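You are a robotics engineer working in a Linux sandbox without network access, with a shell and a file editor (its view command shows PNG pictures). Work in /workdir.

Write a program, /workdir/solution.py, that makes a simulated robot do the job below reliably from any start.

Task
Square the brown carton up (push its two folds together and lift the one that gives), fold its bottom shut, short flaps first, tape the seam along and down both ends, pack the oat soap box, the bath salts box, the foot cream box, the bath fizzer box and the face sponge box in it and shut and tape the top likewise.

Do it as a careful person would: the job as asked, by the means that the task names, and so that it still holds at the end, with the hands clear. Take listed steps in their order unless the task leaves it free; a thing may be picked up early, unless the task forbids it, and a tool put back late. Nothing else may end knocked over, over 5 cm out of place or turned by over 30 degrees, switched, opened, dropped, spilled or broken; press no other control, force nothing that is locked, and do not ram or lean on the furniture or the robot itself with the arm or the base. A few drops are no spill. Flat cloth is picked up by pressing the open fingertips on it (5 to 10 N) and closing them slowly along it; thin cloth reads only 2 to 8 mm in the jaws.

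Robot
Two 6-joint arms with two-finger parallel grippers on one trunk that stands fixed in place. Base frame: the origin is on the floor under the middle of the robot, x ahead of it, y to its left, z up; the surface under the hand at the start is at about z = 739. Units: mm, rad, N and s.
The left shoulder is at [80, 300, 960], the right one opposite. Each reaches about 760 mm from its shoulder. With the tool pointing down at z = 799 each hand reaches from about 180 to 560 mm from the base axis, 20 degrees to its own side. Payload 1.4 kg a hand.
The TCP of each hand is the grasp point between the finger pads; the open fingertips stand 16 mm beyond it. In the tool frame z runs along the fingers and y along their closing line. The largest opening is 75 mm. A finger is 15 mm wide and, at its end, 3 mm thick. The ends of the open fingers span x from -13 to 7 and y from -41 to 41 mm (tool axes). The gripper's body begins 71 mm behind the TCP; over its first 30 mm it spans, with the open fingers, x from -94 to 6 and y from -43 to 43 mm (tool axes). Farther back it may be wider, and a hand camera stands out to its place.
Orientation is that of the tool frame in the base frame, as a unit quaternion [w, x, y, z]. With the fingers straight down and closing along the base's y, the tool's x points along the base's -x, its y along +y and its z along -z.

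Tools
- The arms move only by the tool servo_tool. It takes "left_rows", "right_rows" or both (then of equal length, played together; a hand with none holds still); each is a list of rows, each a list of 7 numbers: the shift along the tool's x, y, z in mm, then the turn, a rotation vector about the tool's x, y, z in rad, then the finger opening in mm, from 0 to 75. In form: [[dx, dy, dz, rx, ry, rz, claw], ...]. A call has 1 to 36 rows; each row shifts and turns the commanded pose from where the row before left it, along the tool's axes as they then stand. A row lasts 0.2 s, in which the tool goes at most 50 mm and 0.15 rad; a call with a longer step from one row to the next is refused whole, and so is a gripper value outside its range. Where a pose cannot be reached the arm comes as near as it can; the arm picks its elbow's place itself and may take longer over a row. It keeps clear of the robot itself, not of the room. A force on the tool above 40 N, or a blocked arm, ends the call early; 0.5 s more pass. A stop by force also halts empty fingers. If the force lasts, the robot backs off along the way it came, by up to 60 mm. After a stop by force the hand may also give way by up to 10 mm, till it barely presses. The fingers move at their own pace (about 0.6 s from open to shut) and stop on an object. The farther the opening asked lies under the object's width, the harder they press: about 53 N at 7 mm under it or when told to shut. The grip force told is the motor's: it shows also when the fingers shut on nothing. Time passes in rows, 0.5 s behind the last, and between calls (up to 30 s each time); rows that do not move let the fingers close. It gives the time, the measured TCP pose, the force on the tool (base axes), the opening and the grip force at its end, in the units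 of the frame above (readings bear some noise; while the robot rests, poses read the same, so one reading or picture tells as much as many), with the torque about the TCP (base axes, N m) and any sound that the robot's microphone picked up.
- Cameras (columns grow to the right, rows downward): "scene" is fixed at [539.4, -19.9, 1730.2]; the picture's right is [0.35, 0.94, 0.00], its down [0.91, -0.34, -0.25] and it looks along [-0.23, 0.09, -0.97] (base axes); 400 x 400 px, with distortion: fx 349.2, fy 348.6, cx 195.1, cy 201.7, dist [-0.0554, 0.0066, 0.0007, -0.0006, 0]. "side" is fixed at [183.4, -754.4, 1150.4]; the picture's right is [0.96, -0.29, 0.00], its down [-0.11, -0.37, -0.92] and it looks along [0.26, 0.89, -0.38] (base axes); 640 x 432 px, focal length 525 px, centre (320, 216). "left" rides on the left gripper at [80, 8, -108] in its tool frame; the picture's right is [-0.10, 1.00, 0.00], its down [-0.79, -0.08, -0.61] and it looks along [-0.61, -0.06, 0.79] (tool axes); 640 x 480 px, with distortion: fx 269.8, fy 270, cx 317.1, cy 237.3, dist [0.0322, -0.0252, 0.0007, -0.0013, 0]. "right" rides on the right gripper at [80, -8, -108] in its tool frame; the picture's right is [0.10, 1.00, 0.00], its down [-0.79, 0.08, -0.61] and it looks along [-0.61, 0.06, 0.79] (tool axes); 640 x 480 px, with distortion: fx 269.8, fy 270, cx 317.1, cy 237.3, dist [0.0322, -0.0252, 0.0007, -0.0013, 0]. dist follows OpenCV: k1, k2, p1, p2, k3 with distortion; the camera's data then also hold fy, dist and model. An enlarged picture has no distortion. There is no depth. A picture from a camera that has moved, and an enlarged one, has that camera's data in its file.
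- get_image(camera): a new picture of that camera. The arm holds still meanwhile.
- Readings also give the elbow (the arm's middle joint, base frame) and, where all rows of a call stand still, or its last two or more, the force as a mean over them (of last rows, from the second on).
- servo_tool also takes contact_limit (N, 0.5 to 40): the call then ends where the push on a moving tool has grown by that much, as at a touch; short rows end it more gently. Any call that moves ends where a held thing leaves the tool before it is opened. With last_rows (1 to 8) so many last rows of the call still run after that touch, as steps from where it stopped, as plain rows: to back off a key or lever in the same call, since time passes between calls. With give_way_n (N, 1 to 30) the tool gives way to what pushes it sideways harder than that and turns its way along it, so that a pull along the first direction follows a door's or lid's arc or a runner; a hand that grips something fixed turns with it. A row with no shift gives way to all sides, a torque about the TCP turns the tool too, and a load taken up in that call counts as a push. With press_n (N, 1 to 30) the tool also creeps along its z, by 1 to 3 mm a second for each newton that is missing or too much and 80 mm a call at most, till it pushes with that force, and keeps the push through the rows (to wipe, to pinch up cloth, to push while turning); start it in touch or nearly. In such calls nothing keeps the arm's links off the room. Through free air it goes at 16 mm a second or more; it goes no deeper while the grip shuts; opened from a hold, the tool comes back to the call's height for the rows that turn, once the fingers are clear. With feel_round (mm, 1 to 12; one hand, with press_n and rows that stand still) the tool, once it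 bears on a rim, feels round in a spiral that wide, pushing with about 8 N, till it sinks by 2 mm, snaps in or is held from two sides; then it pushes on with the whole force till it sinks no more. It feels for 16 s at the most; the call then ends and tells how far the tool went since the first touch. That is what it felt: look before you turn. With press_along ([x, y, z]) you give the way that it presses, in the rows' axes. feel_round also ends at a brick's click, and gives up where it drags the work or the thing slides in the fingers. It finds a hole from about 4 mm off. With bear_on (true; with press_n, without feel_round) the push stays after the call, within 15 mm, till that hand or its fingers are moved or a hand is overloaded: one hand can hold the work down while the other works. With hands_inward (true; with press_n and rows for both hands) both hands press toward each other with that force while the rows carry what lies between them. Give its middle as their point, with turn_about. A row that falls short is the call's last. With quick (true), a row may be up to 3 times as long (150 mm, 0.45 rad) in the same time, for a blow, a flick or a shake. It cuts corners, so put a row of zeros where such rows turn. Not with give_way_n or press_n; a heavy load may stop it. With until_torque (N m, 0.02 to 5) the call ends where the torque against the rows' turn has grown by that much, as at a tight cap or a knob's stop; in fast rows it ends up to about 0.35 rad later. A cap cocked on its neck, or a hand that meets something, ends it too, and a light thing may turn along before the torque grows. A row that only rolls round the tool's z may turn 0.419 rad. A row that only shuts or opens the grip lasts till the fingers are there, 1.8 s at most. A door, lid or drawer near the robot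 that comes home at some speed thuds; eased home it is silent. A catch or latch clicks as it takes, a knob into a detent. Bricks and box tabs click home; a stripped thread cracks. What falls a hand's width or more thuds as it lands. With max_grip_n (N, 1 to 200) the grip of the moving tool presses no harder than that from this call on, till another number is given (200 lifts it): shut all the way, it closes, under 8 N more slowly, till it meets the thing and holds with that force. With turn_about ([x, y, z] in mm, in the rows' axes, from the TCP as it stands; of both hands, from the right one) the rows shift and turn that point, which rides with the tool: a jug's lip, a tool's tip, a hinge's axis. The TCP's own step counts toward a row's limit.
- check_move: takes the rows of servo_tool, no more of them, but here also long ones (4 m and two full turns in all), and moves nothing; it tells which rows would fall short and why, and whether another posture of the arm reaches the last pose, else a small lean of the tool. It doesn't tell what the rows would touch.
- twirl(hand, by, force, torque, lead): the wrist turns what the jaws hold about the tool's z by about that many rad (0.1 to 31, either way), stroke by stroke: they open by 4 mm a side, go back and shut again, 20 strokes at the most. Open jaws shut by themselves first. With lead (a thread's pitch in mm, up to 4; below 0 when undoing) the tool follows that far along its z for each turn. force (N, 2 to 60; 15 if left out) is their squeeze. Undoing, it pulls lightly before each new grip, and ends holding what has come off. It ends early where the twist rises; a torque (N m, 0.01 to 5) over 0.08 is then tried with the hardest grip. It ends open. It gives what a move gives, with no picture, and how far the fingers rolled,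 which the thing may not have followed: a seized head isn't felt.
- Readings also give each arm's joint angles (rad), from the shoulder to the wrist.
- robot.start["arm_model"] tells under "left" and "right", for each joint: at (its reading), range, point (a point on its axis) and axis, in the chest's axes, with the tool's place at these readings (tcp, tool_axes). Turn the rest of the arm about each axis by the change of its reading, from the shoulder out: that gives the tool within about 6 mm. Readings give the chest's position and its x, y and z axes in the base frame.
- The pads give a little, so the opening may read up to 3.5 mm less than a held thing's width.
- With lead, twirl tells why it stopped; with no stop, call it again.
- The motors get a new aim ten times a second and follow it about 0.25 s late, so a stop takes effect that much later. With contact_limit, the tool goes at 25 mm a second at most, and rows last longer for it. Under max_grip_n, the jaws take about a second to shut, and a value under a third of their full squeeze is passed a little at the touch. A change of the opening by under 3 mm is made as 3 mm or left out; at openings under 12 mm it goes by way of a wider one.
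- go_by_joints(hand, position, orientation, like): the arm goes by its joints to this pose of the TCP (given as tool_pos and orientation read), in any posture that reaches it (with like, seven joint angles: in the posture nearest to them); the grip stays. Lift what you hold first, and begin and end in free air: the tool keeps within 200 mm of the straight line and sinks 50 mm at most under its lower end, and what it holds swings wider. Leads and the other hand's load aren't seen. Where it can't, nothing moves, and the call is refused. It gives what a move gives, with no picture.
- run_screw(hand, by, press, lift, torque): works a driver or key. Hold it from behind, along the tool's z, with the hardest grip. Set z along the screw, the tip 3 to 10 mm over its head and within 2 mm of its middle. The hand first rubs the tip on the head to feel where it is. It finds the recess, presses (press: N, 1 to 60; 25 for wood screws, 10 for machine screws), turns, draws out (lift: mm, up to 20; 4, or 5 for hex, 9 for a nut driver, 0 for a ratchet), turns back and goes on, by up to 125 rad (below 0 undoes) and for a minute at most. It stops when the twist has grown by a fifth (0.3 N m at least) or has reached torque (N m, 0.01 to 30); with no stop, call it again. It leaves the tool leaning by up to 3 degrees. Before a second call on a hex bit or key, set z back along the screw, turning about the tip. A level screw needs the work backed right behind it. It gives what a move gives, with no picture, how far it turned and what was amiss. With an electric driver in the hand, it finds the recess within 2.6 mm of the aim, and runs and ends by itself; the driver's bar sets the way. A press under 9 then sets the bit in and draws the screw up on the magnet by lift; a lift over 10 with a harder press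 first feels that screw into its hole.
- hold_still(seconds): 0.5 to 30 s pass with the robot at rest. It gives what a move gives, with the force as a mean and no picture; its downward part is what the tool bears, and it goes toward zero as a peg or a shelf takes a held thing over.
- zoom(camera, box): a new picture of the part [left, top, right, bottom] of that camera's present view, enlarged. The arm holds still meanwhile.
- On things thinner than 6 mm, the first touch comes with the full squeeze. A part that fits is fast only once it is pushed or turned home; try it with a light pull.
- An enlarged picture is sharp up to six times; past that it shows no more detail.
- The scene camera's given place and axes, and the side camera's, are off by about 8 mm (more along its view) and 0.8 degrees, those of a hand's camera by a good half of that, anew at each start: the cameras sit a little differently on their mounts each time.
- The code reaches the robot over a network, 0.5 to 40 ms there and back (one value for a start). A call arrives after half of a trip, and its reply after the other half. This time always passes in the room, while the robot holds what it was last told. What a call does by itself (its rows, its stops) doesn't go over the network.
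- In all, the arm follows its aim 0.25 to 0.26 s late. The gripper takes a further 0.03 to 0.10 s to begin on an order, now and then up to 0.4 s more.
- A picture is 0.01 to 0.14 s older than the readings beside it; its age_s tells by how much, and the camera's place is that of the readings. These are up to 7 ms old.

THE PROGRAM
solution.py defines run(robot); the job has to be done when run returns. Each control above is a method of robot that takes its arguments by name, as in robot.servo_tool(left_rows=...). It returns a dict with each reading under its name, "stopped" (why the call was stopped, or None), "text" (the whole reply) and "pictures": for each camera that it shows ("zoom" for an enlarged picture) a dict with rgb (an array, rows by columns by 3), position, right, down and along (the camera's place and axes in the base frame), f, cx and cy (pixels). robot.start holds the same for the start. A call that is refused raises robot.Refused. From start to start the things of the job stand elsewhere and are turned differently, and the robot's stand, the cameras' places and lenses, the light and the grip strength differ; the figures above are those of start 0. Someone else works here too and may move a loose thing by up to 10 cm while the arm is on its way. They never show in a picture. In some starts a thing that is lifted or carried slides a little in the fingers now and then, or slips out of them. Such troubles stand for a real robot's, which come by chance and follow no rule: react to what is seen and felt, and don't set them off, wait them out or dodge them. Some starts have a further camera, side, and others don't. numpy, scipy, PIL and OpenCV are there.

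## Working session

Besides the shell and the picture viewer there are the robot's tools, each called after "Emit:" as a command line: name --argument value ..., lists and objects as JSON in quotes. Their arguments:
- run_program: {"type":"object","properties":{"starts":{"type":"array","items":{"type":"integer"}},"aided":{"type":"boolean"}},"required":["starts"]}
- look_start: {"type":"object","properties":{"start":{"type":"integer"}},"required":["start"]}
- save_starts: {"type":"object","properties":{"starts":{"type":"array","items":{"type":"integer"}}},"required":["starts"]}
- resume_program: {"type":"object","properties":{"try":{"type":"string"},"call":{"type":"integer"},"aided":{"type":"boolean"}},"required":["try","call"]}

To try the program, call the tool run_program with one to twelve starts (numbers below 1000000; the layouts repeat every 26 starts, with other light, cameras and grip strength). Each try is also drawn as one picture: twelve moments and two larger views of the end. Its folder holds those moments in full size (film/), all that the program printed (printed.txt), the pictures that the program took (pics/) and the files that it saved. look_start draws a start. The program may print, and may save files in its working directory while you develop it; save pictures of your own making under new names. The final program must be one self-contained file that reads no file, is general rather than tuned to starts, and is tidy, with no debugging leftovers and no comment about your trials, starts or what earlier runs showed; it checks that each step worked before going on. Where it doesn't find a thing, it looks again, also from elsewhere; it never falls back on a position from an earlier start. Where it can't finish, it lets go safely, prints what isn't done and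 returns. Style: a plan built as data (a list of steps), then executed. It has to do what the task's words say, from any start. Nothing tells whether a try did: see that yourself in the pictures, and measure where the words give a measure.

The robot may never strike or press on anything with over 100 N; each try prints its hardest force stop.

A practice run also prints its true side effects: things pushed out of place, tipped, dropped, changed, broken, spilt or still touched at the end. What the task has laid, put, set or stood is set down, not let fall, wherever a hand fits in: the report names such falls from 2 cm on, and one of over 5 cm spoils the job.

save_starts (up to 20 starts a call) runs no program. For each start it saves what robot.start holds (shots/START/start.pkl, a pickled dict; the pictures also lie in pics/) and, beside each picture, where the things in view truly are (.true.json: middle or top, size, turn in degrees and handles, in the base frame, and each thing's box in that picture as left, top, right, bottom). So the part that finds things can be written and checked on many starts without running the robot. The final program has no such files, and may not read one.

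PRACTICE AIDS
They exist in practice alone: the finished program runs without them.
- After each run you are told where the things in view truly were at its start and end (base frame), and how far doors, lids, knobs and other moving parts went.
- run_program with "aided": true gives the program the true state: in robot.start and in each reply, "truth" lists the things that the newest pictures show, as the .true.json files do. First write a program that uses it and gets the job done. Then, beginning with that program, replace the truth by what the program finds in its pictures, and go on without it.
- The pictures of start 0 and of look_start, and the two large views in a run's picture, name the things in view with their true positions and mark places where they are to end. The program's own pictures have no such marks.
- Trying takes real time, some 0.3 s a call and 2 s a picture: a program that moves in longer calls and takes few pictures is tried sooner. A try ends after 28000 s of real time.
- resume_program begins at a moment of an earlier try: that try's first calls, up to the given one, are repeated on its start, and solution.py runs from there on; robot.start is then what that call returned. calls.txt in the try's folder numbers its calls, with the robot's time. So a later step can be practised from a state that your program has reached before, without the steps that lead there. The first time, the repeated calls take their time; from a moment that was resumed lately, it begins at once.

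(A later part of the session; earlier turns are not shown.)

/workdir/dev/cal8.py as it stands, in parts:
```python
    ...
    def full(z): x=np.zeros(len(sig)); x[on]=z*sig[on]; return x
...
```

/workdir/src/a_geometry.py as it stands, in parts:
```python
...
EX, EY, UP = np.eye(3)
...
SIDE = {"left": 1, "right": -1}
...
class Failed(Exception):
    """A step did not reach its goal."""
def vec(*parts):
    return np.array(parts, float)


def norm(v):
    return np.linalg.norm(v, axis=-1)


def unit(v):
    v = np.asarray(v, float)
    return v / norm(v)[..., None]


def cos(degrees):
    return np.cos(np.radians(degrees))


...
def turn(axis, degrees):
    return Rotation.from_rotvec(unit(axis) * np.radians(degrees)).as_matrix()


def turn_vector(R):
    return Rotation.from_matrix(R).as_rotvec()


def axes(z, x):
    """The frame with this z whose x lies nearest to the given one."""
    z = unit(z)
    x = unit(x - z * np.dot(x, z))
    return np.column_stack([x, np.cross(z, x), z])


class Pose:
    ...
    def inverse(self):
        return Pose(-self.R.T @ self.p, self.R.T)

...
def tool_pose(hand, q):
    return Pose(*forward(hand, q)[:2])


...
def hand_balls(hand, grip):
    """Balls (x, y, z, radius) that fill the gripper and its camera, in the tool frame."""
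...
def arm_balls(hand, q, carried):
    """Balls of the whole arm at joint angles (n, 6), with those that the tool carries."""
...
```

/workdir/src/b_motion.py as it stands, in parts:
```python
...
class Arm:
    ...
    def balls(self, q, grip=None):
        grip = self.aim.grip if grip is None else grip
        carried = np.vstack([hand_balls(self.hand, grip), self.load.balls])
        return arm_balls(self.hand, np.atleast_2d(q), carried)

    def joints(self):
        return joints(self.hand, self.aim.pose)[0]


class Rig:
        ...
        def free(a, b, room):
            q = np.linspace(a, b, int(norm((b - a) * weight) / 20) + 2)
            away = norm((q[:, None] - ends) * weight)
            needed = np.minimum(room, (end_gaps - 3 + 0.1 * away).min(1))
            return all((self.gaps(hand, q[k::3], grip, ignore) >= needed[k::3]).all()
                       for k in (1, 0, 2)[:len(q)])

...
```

```bash
cd /workdir && cat > src/c_vision.py <<'EOF'
from b_motion import *

# ---------------------------------------------------------------- pictures


class View:
    """A picture, the camera's pose, and the balls of the arms that may hide things in it."""

    def __init__(self, camera, picture, balls):
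        self.camera = camera
        self.rgb = np.asarray(picture["rgb"], np.uint8)
        self.given = self.pose = Pose(picture["position"], axes(picture["along"], picture["right"]))
        self.focal = vec(picture["f"], picture.get("fy", picture["f"]))
        self.centre = vec(picture["cx"], picture["cy"])
        self.distortion = vec(*picture.get("dist", np.zeros(5)))
        self.size = vec(*self.rgb.shape[1::-1])
        grid = np.mgrid[4:self.size[0]:8, 4:self.size[1]:8].T
        centres, radii = self.pose.inverse() @ balls[:, :3], balls[:, 3] + 7
        along = self.rays(grid.reshape(-1, 2)) @ centres.T
        hit = (norm(centres) ** 2 - along ** 2 < radii ** 2) & (along > radii)
        self.free = np.where(hit, along, 1e5).min(1).reshape(grid.shape[:2])

    def rays(self, pixels):
        """Unit rays in the camera's axes."""
        flat = ((pixels - self.centre) / self.focal)[:, None]
        flat = cv2.undistortPoints(flat, np.eye(3), self.distortion)[:, 0]
        return unit(np.column_stack([flat, np.ones(len(flat))]))

    def pixels(self, points):
        x, y, z = np.moveaxis(self.pose.inverse() @ points, -1, 0)
        x, y = x / np.maximum(z, 1), y / np.maximum(z, 1)
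        k1, k2, p1, p2, k3 = self.distortion
        r2 = np.minimum(x * x + y * y, 3)
        gain = 1 + r2 * (k1 + r2 * (k2 + r2 * k3)) + np.clip(2 * p1 * y + 2 * p2 * x, -0.1, 0.1)
        return np.stack([x * gain + p2 * r2, y * gain + p1 * r2], -1) * self.focal + self.centre

    def sees(self, points):
        pixels = self.pixels(points)
        cell = (np.clip(pixels, 0, self.size - 5) // 8).astype(int)
        inside = ((pixels > 2) & (pixels < self.size - 3)).all(-1)
        return inside & (norm(points - self.pose.p) < self.free[cell[..., 1], cell[..., 0]])

    def colours(self, points):
        return sample(self.rgb, self.pixels(points))


def sample(image, pixels):
    """The image's values at an array of (column, row)."""
    shape = pixels.shape[:-1]
    flat = np.resize(np.clip(pixels, -9, 9999), (int(np.prod(shape)) // 1000 + 1, 1000, 2))
    values = cv2.remap(image, flat.astype(np.float32), None, cv2.INTER_LINEAR,
                       borderMode=cv2.BORDER_REPLICATE)
    return values.reshape(-1, *image.shape[2:])[:int(np.prod(shape))].reshape(shape + image.shape[2:])


def ground(low, high, z, step):
    """A level grid of points."""
    x, y = np.mgrid[low[0]:high[0]:step, low[1]:high[1]:step]
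    return np.dstack([x, y, np.full(x.shape, z)])


# ---------------------------------------------------------------- calibration

def features(view, height):
    """Rays and descriptors of the marks in a picture, and in its likeness from straight above."""
    sift = cv2.SIFT_create(2000, contrastThreshold=0.008, edgeThreshold=8)
    grid = ground((150, -650), (850, 650), height, 1.25)
    seen = cv2.erode(view.sees(grid).astype(np.uint8), np.ones((9, 9)))
    clear = np.kron(view.free > 2000, np.ones((8, 8))).astype(np.uint8)
    pixels, descriptors = [np.zeros((0, 2))], [np.zeros((0, 128), np.float32)]
    for image, mask in ((view.rgb, clear), (view.colours(grid), seen)):
        keys, found = sift.detectAndCompute(cv2.cvtColor(image, cv2.COLOR_RGB2GRAY), mask)
        if keys:
            at = np.array([key.pt for key in keys]) - 0.25
            pixels.append(at if mask is clear else view.pixels(sample(grid, at)))
            descriptors.append(np.sqrt(found / found.sum(1, keepdims=True)))
    return view.rays(np.vstack(pixels)), np.vstack(descriptors)


def matches(views, height):
    """Marks seen in two views: both views' numbers and both rays."""
    found = [features(view, height) for view in views]
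    pairs = []
    for i, j in itertools.combinations(range(len(views)), 2):
        (rays_i, marks_i), (rays_j, marks_j) = found[i], found[j]
        base = views[j].pose.p - views[i].pose.p
        if norm(base) < 40:
            continue
        alike = marks_i @ marks_j.T
        a = np.flatnonzero(alike.argmax(0)[alike.argmax(1)] == np.arange(len(alike)))
        b = alike[a].argmax(1)
        second = np.where(rays_j[b] @ rays_j.T < cos(1), alike[a], 0).max(1)
        skew = np.cross(rays_i[a] @ views[i].pose.R.T, rays_j[b] @ views[j].pose.R.T) @ unit(base)
        good = (1 - alike[a, b] < 0.6 * (1 - second)) & (np.abs(skew) < 0.2)
        a, b = rays_i[a[good]], rays_j[b[good]]
        pairs.append((np.full(len(a), i), np.full(len(a), j), a, b))
    return [np.concatenate(part) for part in zip(*pairs)]


def adjust(errors, spread, scales, x=None):
    """Robust least squares for numbers that are expected to lie within their spread of zero."""
    x = np.zeros(len(spread)) if x is None else x
    for scale in scales:
        e = errors(x)
        slopes = np.array([errors(x + 0.001 * step) - e for step in np.diag(spread)]) / 0.001
        weighted = slopes / (1 + (e / scale) ** 2) ** 2
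        x = x - spread * np.linalg.solve(weighted @ slopes.T + np.eye(len(x)) * scale ** 2,
                                         weighted @ e + x / spread * scale ** 2)
    return x


def nudge(numbers):
    return Pose(numbers[:3], Rotation.from_rotvec(numbers[3:]).as_matrix())


def calibrate(views, mounts, height):
    """Joint offsets, camera mounts and the table's height that make all views agree.

    The views get their corrected poses.
    """
    i, j, rays_i, rays_j = matches(views, height)
    angles = [joints(v.camera, v.given @ mounts[v.camera].inverse())[0] if v.camera in SIDE else None
              for v in views]
    spread = np.concatenate([[12], [5] * 3 + [0.008] * 3, ([2.5] * 3 + [0.005] * 3) * 2,
                             ([0.03] * 3 + [0.07] * 3) * 2, [0.004] * 6 * len(views)])

    def unpack(x):
        parts = x[1:].reshape(-1, 6)
        slips = dict(zip(("scene", *SIDE), map(nudge, parts[:3])))
        offsets = dict(zip(SIDE, parts[3:5]))
        poses = [(v.given if q is None else
                  tool_pose(v.camera, q + offsets[v.camera] + play) @ mounts[v.camera]) @ slips[v.camera]
                 for v, q, play in zip(views, angles, parts[5:])]
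        return height + x[0], slips, offsets, poses

    def meet(x):
        """How far (pixels) each pair of rays is from meeting, and from doing so on the table."""
        z, _, _, poses = unpack(x)
        p, R = np.array([pose.p for pose in poses]), np.array([pose.R for pose in poses])
        a, b = np.einsum("nij,nj->ni", R[i], rays_i), np.einsum("nij,nj->ni", R[j], rays_j)
        base, normal = p[j] - p[i], np.cross(a, b)
        apart = 400 * (normal * base).sum(1) / np.hypot(norm(np.cross(a, base)), norm(np.cross(b, base)))
        far_a = (np.cross(base, b) * normal).sum(1) / norm(normal) ** 2
        far_b = (np.cross(base, a) * normal).sum(1) / norm(normal) ** 2
        points = (p[i] + far_a[:, None] * a + p[j] + far_b[:, None] * b) / 2
        return apart, 400 * (points[:, 2] - z) * norm(normal) / np.hypot(far_a, far_b), points

    x = adjust(lambda x: meet(x)[0], spread, (60, 30, 15, 8, 4, 2, 1.5))
    apart, _, points = meet(x)
    good = np.abs(apart) < 1.5
    level = good & (np.abs(points[:, 2] - height) < 35)
    if level.sum() < 50:
        raise Failed("the cameras find too few common marks")
    print(len(good), good.sum(), level.sum(), np.histogram(points[level, 2], np.arange(720, 770, 2))[0])
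    x[0] = np.percentile(points[level, 2], 25) - height
    x = adjust(lambda x: np.concatenate(meet(x)[:2])[np.concatenate([good, level])], spread,
               (1.5, 1, 1, 1), x)
    z, slips, offsets, poses = unpack(x)
    for view, pose in zip(views, poses):
        view.pose = pose
    apart, up, points = meet(x)
    print(np.histogram(points[level, 2] - z, np.arange(-9, 20, 2))[0], np.median(np.abs(apart[good])), np.bincount(np.r_[i[good], j[good]]), np.degrees(x[31:].reshape(-1,6)[4:].std(0)))
    return z, slips, offsets, points[good]
EOF
cat > dev/cal9.py <<'EOF'
import sys; sys.path[:0]=['/workdir/src','/workdir/dev','/workdir']
from c_vision import *
import pickle,time,tools
np.set_printoptions(precision=2,suppress=True,linewidth=170)
def load(run):
    D=pickle.load(open(f'/workdir/runs/{run}/views.pkl','rb')); V=[]; M={}; T={}
    for d in D:
        r=d['reading']; B=np.vstack([arm_balls(h,np.delete(r[h+'_joint angles'],2)[None],hand_balls(h,r[h+'_width']))[0] for h in SIDE])
        h=d['kind']; V.append(View(h if h in SIDE else 'scene',d['pic'],B)); T.update({t['name']:t for t in d['truth']})
        if h in SIDE and h not in M: M[h]=tool_pose(h,np.delete(r[h+'_joint angles'],2)).inverse()@V[-1].given
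    return V,M,T
if __name__=='__main__':
  ims=[]
  for run in sys.argv[1:]:
    V,M,T=load(run); t=time.time(); z,slips,off,pts=calibrate(V[1:],M,739); c=T['brown carton']
    print(run,'z %.1f true %d'%(z,c['foot_top_z'][0]),'t %.0f'%(time.time()-t)); print({k:(s.p,np.degrees(turn_vector(s.R))) for k,s in slips.items()},{h:np.degrees(o) for h,o in off.items()})
    V[0].pose=V[1].pose; pickle.dump((V,M,T,z,slips,off,pts),open(f'/tmp/{run}.pkl','wb'))
    C=Pose((*c['centre'][:2],z+10),turn(UP,c['yaw'])); G=C@ground((-140,-150),(290,150),0,1)
    for cam in ('scene','left','right'):
        A=np.array([np.where(v.sees(G)[...,None],v.colours(G),np.nan) for v in V[1:] if v.camera==cam]); im=np.nan_to_num(np.nanmean(A,0)).astype(np.uint8).copy()
        for u in (-112,262):
            for w in (-126,126): cv2.drawMarker(im,(w+150,u+140),(0,0,255),0,16)
        ims.append(im)
    for h in SIDE:
        v=[v for v in V if v.camera==h]; med=np.median([a.rgb for a in v],0).astype(np.uint8); p=v[0].pixels(v[0].pose@(M[h]@slips[h]).inverse()@np.array([(0,-39,16),(0,39,16)]))
        im=np.vstack([cv2.resize(cv2.getRectSubPix(med,(50,35),tuple(a)),None,fx=6,fy=6) for a in p]); cv2.drawMarker(im,(150,105),(255,0,0)); cv2.drawMarker(im,(150,315),(255,0,0)); ims.append(im)
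  tools.grid(ims,5,'/workdir/v/a.png')
EOF
python3 -W ignore dev/cal9.py 054_start5 055_start3 055_start6
```

```text
10961 7387 4496 [ 48 103 209 640 464 442 181 115 169 272 493 368  84  36  24  32  33  32  36  32  51  86  74 121]
[  42   72  135  417 1026  293  153  160  209  306  603  163   47   26] 0.24499148759128955 [ 484  333  102  256 1134 1396  810  656 1371 1011  761  605 1122  831  713 1324  942  389  534] [0.13 0.24 0.08 0.11 0.25 0.19]
054_start5 z 734.2 true 735 t 16
{'scene': (array([2.31, 9.99, 2.73]), array([ 0.28,  0.35, -0.88])), 'left': (array([-3.7 , -1.57, -6.42]), array([-0.17, -0.04,  0.11])), 'right': (array([ 2.55,  1.77, -0.47]), array([ 0.24, -0.07, -0.13]))} {'left': array([ 0.21,  0.13,  0.24, -0.2 ,  1.05, -2.22]), 'right': array([ 1.11,  0.26, -0.13, -0.53,  2.16,  2.64])}
11235 7406 4932 [   2    6    4   12   12   21   27   45   90  157  367 1282  822  338  144  133  182  353  590  120   51   31   16   29]
[  48   97  186  529 1665  483  198  131  205  343  596  132   50   26] 0.23715312087832346 [ 324  192  636  536  675 1305 1086  733 1234 1123  519  839 1024  686  542 1070  898  611  779] [0.13 0.15 0.16 0.09 0.22 0.14]
055_start3 z 748.8 true 745 t 17
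{'scene': (array([ -4.24, -19.49,  11.81]), array([ 0.28, -0.76, -2.69])), 'left': (array([-2.08, -1.66,  8.1 ]), array([0.06, 0.04, 0.1 ])), 'right': (array([ 3.99,  5.  , -8.11]), array([-0.11, -0.15, -0.24]))} {'left': array([-3.22,  0.45, -0.39,  6.16, -0.92,  0.69]), 'right': array([ 2.76, -0.62,  0.22, -1.72,  0.69,  3.14])}
12241 8318 4493 [  8   6  12  12  33  56 145 401 990 915 376 156  96 116 174 154 274  75  23  36  39  52  50  53]
[  34   56  135  511 1625  490  180  101  147  201  311  126   29   18] 0.21894164585436088 [ 553  425  545  110  641 1580 1259 1043 1474 1234  609  745 1170  940  636 1025  555  899 1193] [0.14 0.2  0.15 0.08 0.22 0.16]
055_start6 z 742.7 true 741 t 16
{'scene': (array([ 4.24, -5.3 , -1.97]), array([-0.82,  0.44,  1.45])), 'left': (array([ 1.77, -3.88,  4.06]), array([-0.07,  0.27,  0.15])), 'right': (array([-0.29, -3.32, -8.41]), array([-0.09,  0.38,  0.32]))} {'left': array([ 1.11, -0.37,  0.26, -2.79, -0.92, -0.83]), 'right': array([-1.74, -0.01, -0.25,  1.49, -1.03,  0.67])}
```

View /workdir/v/a.png

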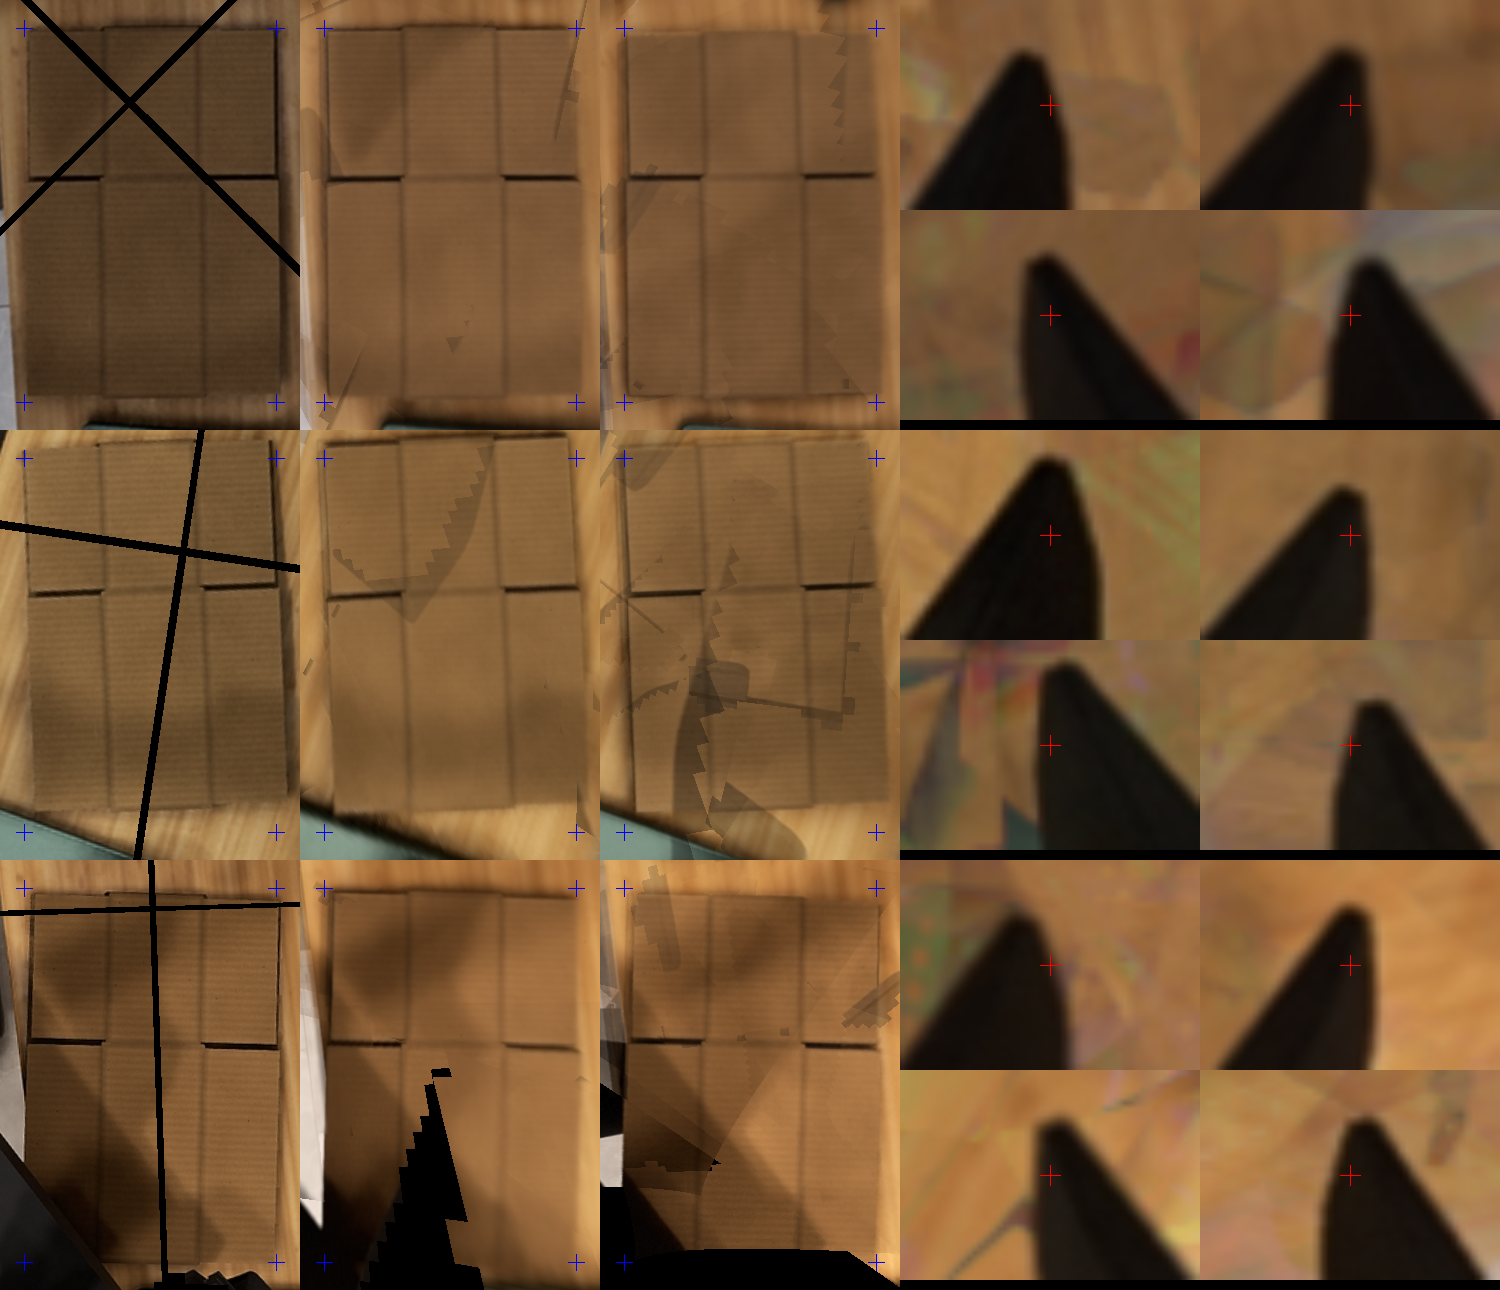

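```bash
cd /workdir && python3 - <<'EOF'
s=open('src/c_vision.py').read()
s=s.replace("""([0.03] * 3 + [0.07] * 3) * 2, [0.004] * 6 * len(views)])""","""([0.012] * 3 + [0.06, 0.03, 0.06]) * 2, ([6] * 3 + [0.01] * 3) * 2,
                             [0.003] * 6 * len(views)])""")
s=s.replace("""        offsets = dict(zip(SIDE, parts[3:5]))
""","""        offsets = dict(zip(SIDE, parts[3:5]))
        bases = {h: Pose(SHOULDER * (1, SIDE[h], 1)) @ nudge(b) @ Pose(-SHOULDER * (1, SIDE[h], 1)) for h, b in zip(SIDE, parts[5:7])}
""").replace("                  tool_pose(v.camera, q + offsets","                  bases[v.camera] @ tool_pose(v.camera, q + offsets").replace("parts[5:])]","parts[7:])]").replace("x[31:]","x[43:]")
s=s.replace("    return z, slips, offsets, points[good]","""    for k,h in enumerate(SIDE):
        b=x[31+6*k:37+6*k]; B=Pose(SHOULDER * (1, SIDE[h], 1)) @ nudge(b) @ Pose(-SHOULDER * (1, SIDE[h], 1)); print(h,'base',b[:3],np.degrees(b[3:]),'tip err',*[((B@tool_pose(h,q+offsets[h])).p-tool_pose(h,q).p).round() for q in (vec(0,.3,1.58,1.26,1.57,0),vec(.8,.43,1.4,1.3,1.57,0),vec(.4,.7,1.7,.7,1.57,0))])
    return z, slips, offsets, points[good]""")
s=s.replace("    print(len(good), good.sum(), level.sum(), np.histogram(points[level, 2], np.arange(720, 770, 2))[0])\n","").replace("np.histogram(points[level, 2] - z, np.arange(-9, 20, 2))[0], ","").replace(" np.bincount(np.r_[i[good], j[good]]),","")
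open('src/c_vision.py','w').write(s)
EOF
python3 -W ignore dev/cal9.py 054_start5 055_start3 055_start6 052_start10
```

```text
0.2373271876221306 [0.06 0.06 0.05 0.04 0.07 0.09]
left base [ 1.27 -2.2   2.08] [ 0.23 -0.94 -0.22] tip err [ 0. -2.  3.] [ 1. -1.  0.] [1. 0. 2.]
right base [-4.32  0.46 -0.31] [-0.19 -0.9   0.12] tip err [-3. -1.  2.] [-2.  1. -1.] [-1. -1.  1.]
054_start5 z 737.9 true 735 t 17
{'scene': (array([-0.76,  2.46,  0.54]), array([ 0.17,  0.37, -0.3 ])), 'left': (array([-3.66, -1.18, -6.55]), array([-0.26, -0.08,  0.09])), 'right': (array([ 2.31,  2.84, -1.57]), array([ 0.15, -0.04, -0.09]))} {'left': array([ 0.32,  0.55,  0.46, -0.19,  0.57, -2.24]), 'right': array([ 0.18,  0.55, -0.02, -0.34,  1.8 ,  2.6 ])}
0.23230424159235746 [0.07 0.06 0.07 0.06 0.1  0.07]
left base [19.23 -0.72 -0.32] [ 0.46 -0.51  0.35] tip err [-6. -1.  7.] [ 2. 17.  5.] [-3. 11.  5.]
right base [-9.47 -3.35  5.06] [-0.04 -0.75  0.19] tip err [-2.  0.  6.] [-7.  5.  5.] [-2.  3.  6.]
055_start3 z 751.4 true 745 t 18
{'scene': (array([-6.8 , -2.53,  5.56]), array([ 0.19, -0.56, -0.48])), 'left': (array([-2.05, -0.63,  5.81]), array([-0.04, -0.13, -0.03])), 'right': (array([ 4.06,  3.96, -6.46]), array([-0.22, -0.11, -0.2 ]))} {'left': array([-0.5 ,  0.29, -0.12,  6.23, -1.33,  0.98]), 'right': array([ 0.28,  0.37, -0.02, -1.84,  0.46,  3.12])}
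0.2143507525357625 [0.07 0.07 0.06 0.04 0.08 0.08]
left base [-7.11  1.72 -0.28] [ 0.44 -0.83  0.09] tip err [ 4. -1.  0.] [-1. -8. -3.] [ 4. -3. -0.]
right base [ 7.64  0.5  -3.49] [-0.2  -0.49 -0.2 ] tip err [2. 2. 0.] [ 3. -3. -1.] [ 3. -1. -0.]
055_start6 z 741.6 true 741 t 17
{'scene': (array([ 1.48, -0.98, -2.03]), array([-0.8 ,  0.14,  0.31])), 'left': (array([ 1.77, -4.28,  4.42]), array([-0.22,  0.19,  0.09])), 'right': (array([-0.56, -2.71, -9.89]), array([-0.15,  0.47,  0.4 ]))} {'left': array([-0.14,  0.35,  0.12, -2.81, -1.47, -0.69]), 'right': array([-0.29,  0.1 , -0.15,  1.57, -1.22,  0.84])}
0.2797533710349488 [0.31 0.19 0.19 0.26 0.27 0.19]
left base [-5.02  1.87  2.97] [-0.08 -1.23 -0.37] tip err [-1.  2.  6.] [-3. -1.  5.] [0. 0. 6.]
right base [ 6.02  1.56 -4.02] [-0.34 -0.09 -0.07] tip err [-11.   4.   6.] [-8. -9.  3.] [-8. -4.  2.]
052_start10 z 753.3 true 748 t 65
{'scene': (array([-1.93, -0.81,  2.2 ]), array([ 0.3 ,  0.1 , -0.19])), 'left': (array([ 2.13, -2.45, -1.13]), array([-0.19,  0.05, -0.01])), 'right': (array([ 3.57,  1.68, -4.91]), array([0.27, 0.34, 0.19]))} {'left': array([ 0.52,  0.98, -0.48, -0.4 ,  1.04, -2.62]), 'right': array([-0.11,  0.96, -2.24,  6.48,  0.33,  5.26])}
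```

View /workdir/v/a.png

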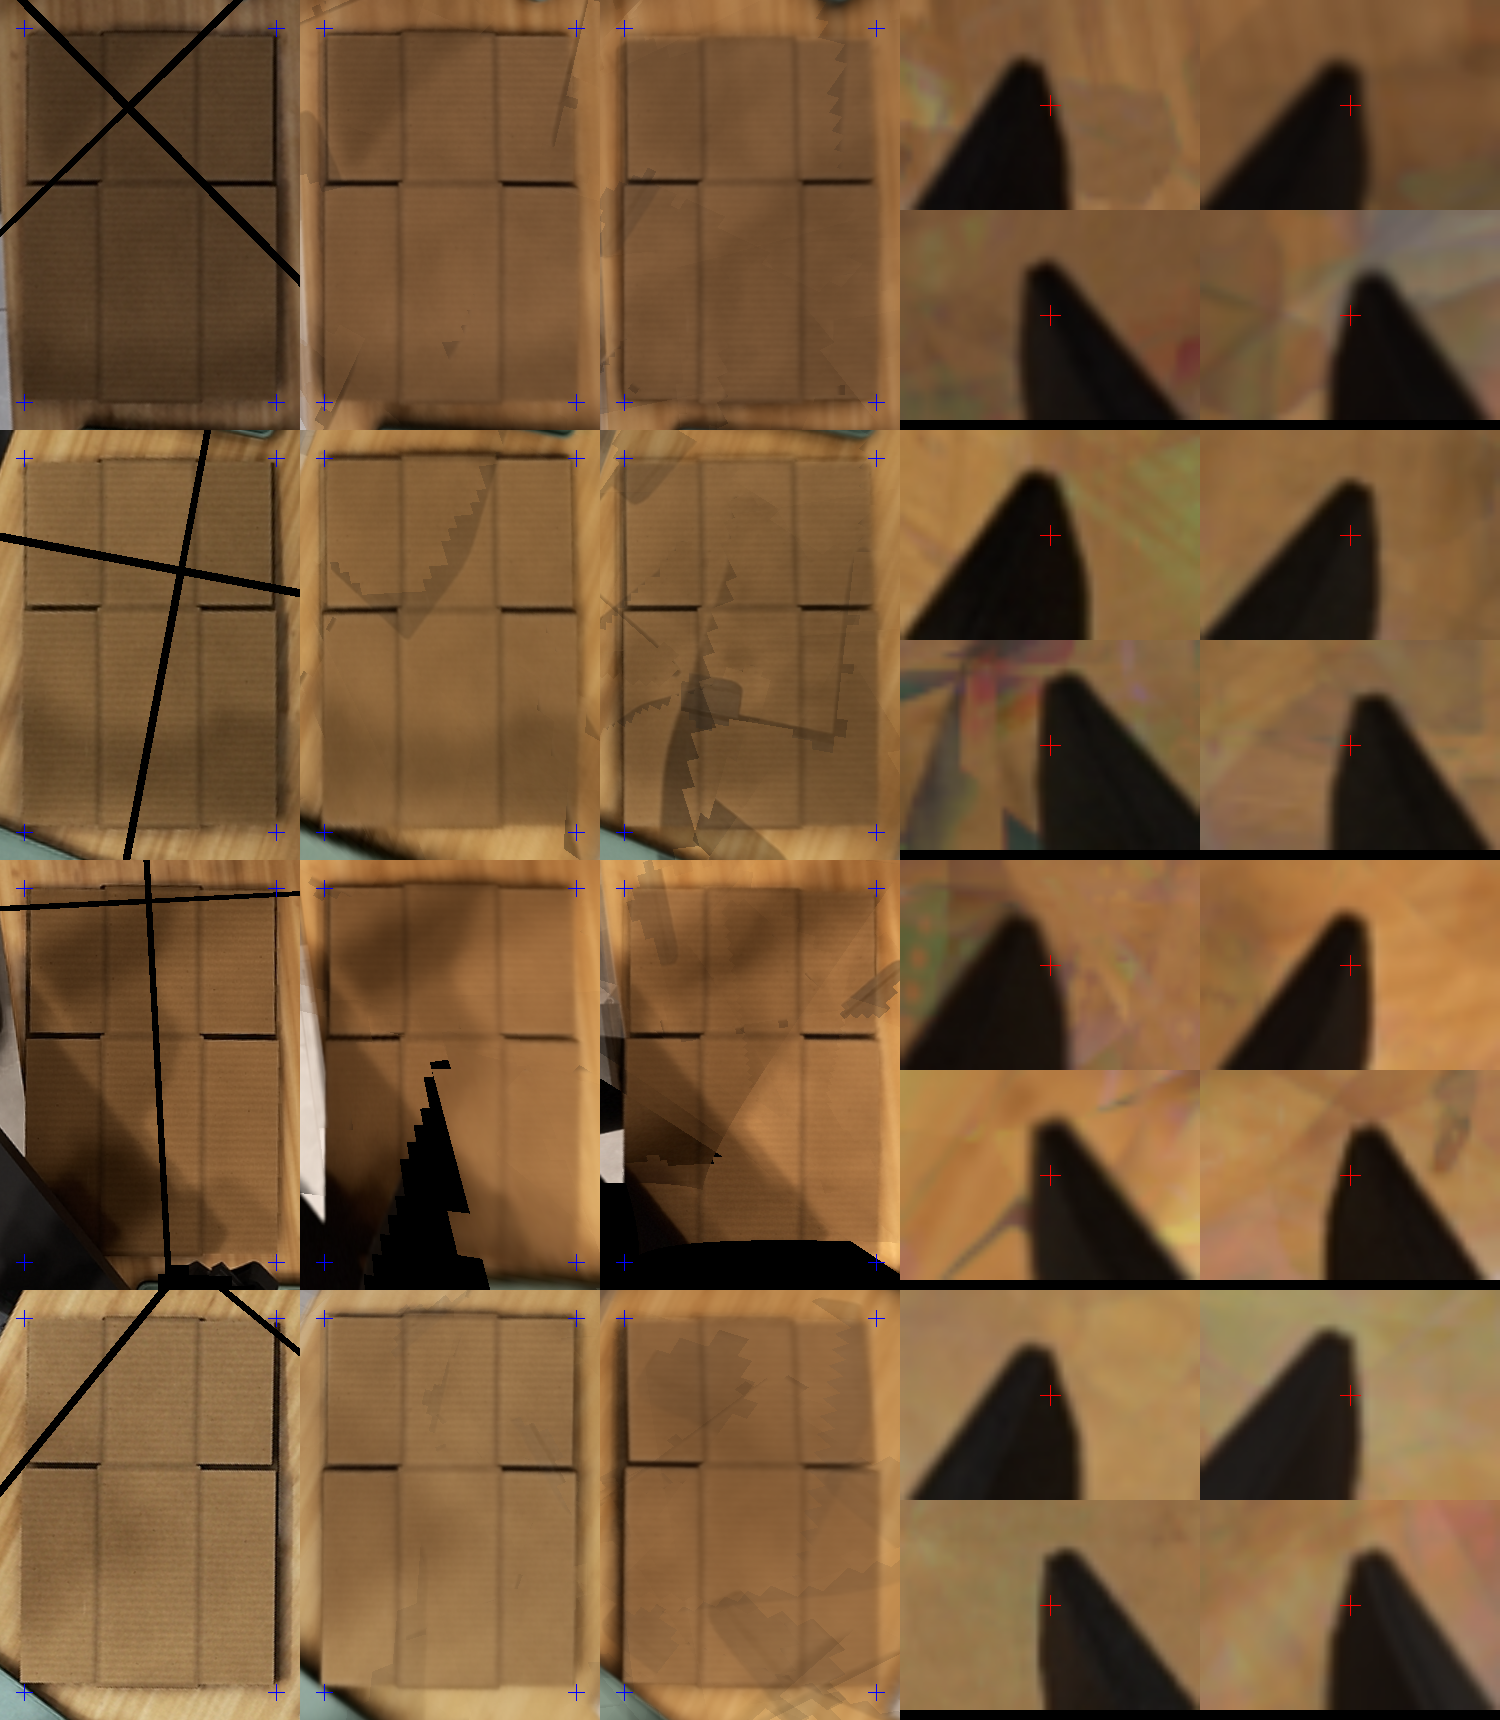

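```bash
cd /workdir && python3 - <<'EOF'
import sys; sys.path[:0]=['dev','src']
from cal9 import *
SURVEY=[(-0.03,0.13,2.53,-0.35,1.13,1.62),(-0.01,0.46,1.95,0.53,0.68,1.43),(1.0,0.56,0.96,1.33,1.82,1.69),(0.84,0.83,0.83,1.18,1.72,-0.83),(0.89,-0.08,2.62,0,2.41,-1.8),(0.24,0.25,1.26,1.36,1.21,-1.45)]
PARK=(0.1,-0.7,2.1,1.15,1.57,0)
for run in ('054_start5','055_start3','055_start6'):
    D=pickle.load(open(f'/workdir/runs/{run}/views.pkl','rb'))
    for h in SIDE:
        Q=np.array([PARK]+SURVEY+[(-.5,-.3,1.6,1.2,1.57,0)]*(h=='right')+[PARK]); R=np.array([np.delete(d['reading'][h+'_joint angles'],2) for d in D if d['kind']==h])
        e=(Q[1:]-R)*1000; d=np.diff(Q,axis=0)
        print(run,h,'tip err',[int(norm(tool_pose(h,a).p-tool_pose(h,b).p)) for a,b in zip(Q[1:],R)])
        print('  ',' | '.join(' '.join('%d'%round(v) for v in e[d[:,j]>0,j])+' / '+' '.join('%d'%round(v) for v in e[d[:,j]<0,j]) for j in range(6)))
EOF
```

```text
054_start5 left tip err [1, 1, 2, 1, 1, 0, 1]
   -1 5 2 / 3 -3 -1 14 | 8 6 7 3 2 / 6 3 | 3 0 -5 / -3 -7 -8 0 | -8 5 -3 / -17 7 -9 5 | 3 3 11 / -1 -6 -1 -1 | 9 4 6 12 / 6 -3 -4
054_start5 right tip err [2, 1, 1, 2, 2, 1, 2, 2]
   2 0 0 9 / -6 -1 1 -6 | 8 3 12 3 9 / -10 -2 -7 | 6 11 -7 6 / -3 -21 3 -7 | 3 14 4 / -15 0 -5 8 2 | 5 3 -3 / -6 -4 -1 -1 | 2 -5 0 0 / -5 -3 -8
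055_start3 left tip err [0, 0, 3, 1, 1, 1, 3]
   -1 -5 0 / -2 -1 -1 1 | 1 6 -2 10 13 / 0 0 | -6 0 2 / -7 11 -13 -18 | 6 -9 9 / 15 9 -9 -14 | 1 3 4 / -1 -6 3 -1 | 6 -6 7 2 / -5 -6 -4
055_start3 right tip err [1, 3, 1, 1, 2, 0, 0, 3]
   2 0 7 1 / -2 -3 -3 -3 | 4 1 7 1 4 / -3 -5 2 | 6 11 5 11 / 13 -16 3 -5 | -9 14 4 / -13 -2 -5 -4 -11 | 7 8 -3 / -4 -6 -3 -5 | 2 1 -1 3 / 2 -3 6
055_start6 left tip err [0, 0, 1, 2, 1, 1, 0]
   -1 2 -2 / 0 -3 1 1 | -1 10 3 11 7 / -1 9 | -1 4 -7 / -10 2 -11 -12 | 10 -2 6 / 4 4 0 5 | 5 5 4 / -1 -8 -1 -1 | 0 2 0 2 / -8 -3 -8
055_start6 right tip err [1, 1, 0, 2, 0, 1, 1, 2]
   -1 3 2 7 / -6 -3 -3 1 | 6 -1 3 6 -3 / 6 0 5 | -1 7 -4 4 / -3 -7 -1 10 | 6 9 -7 / -1 0 -23 4 -9 | 8 7 6 / -6 -1 -1 -5 | 2 4 -1 5 / -5 -1 -9
```

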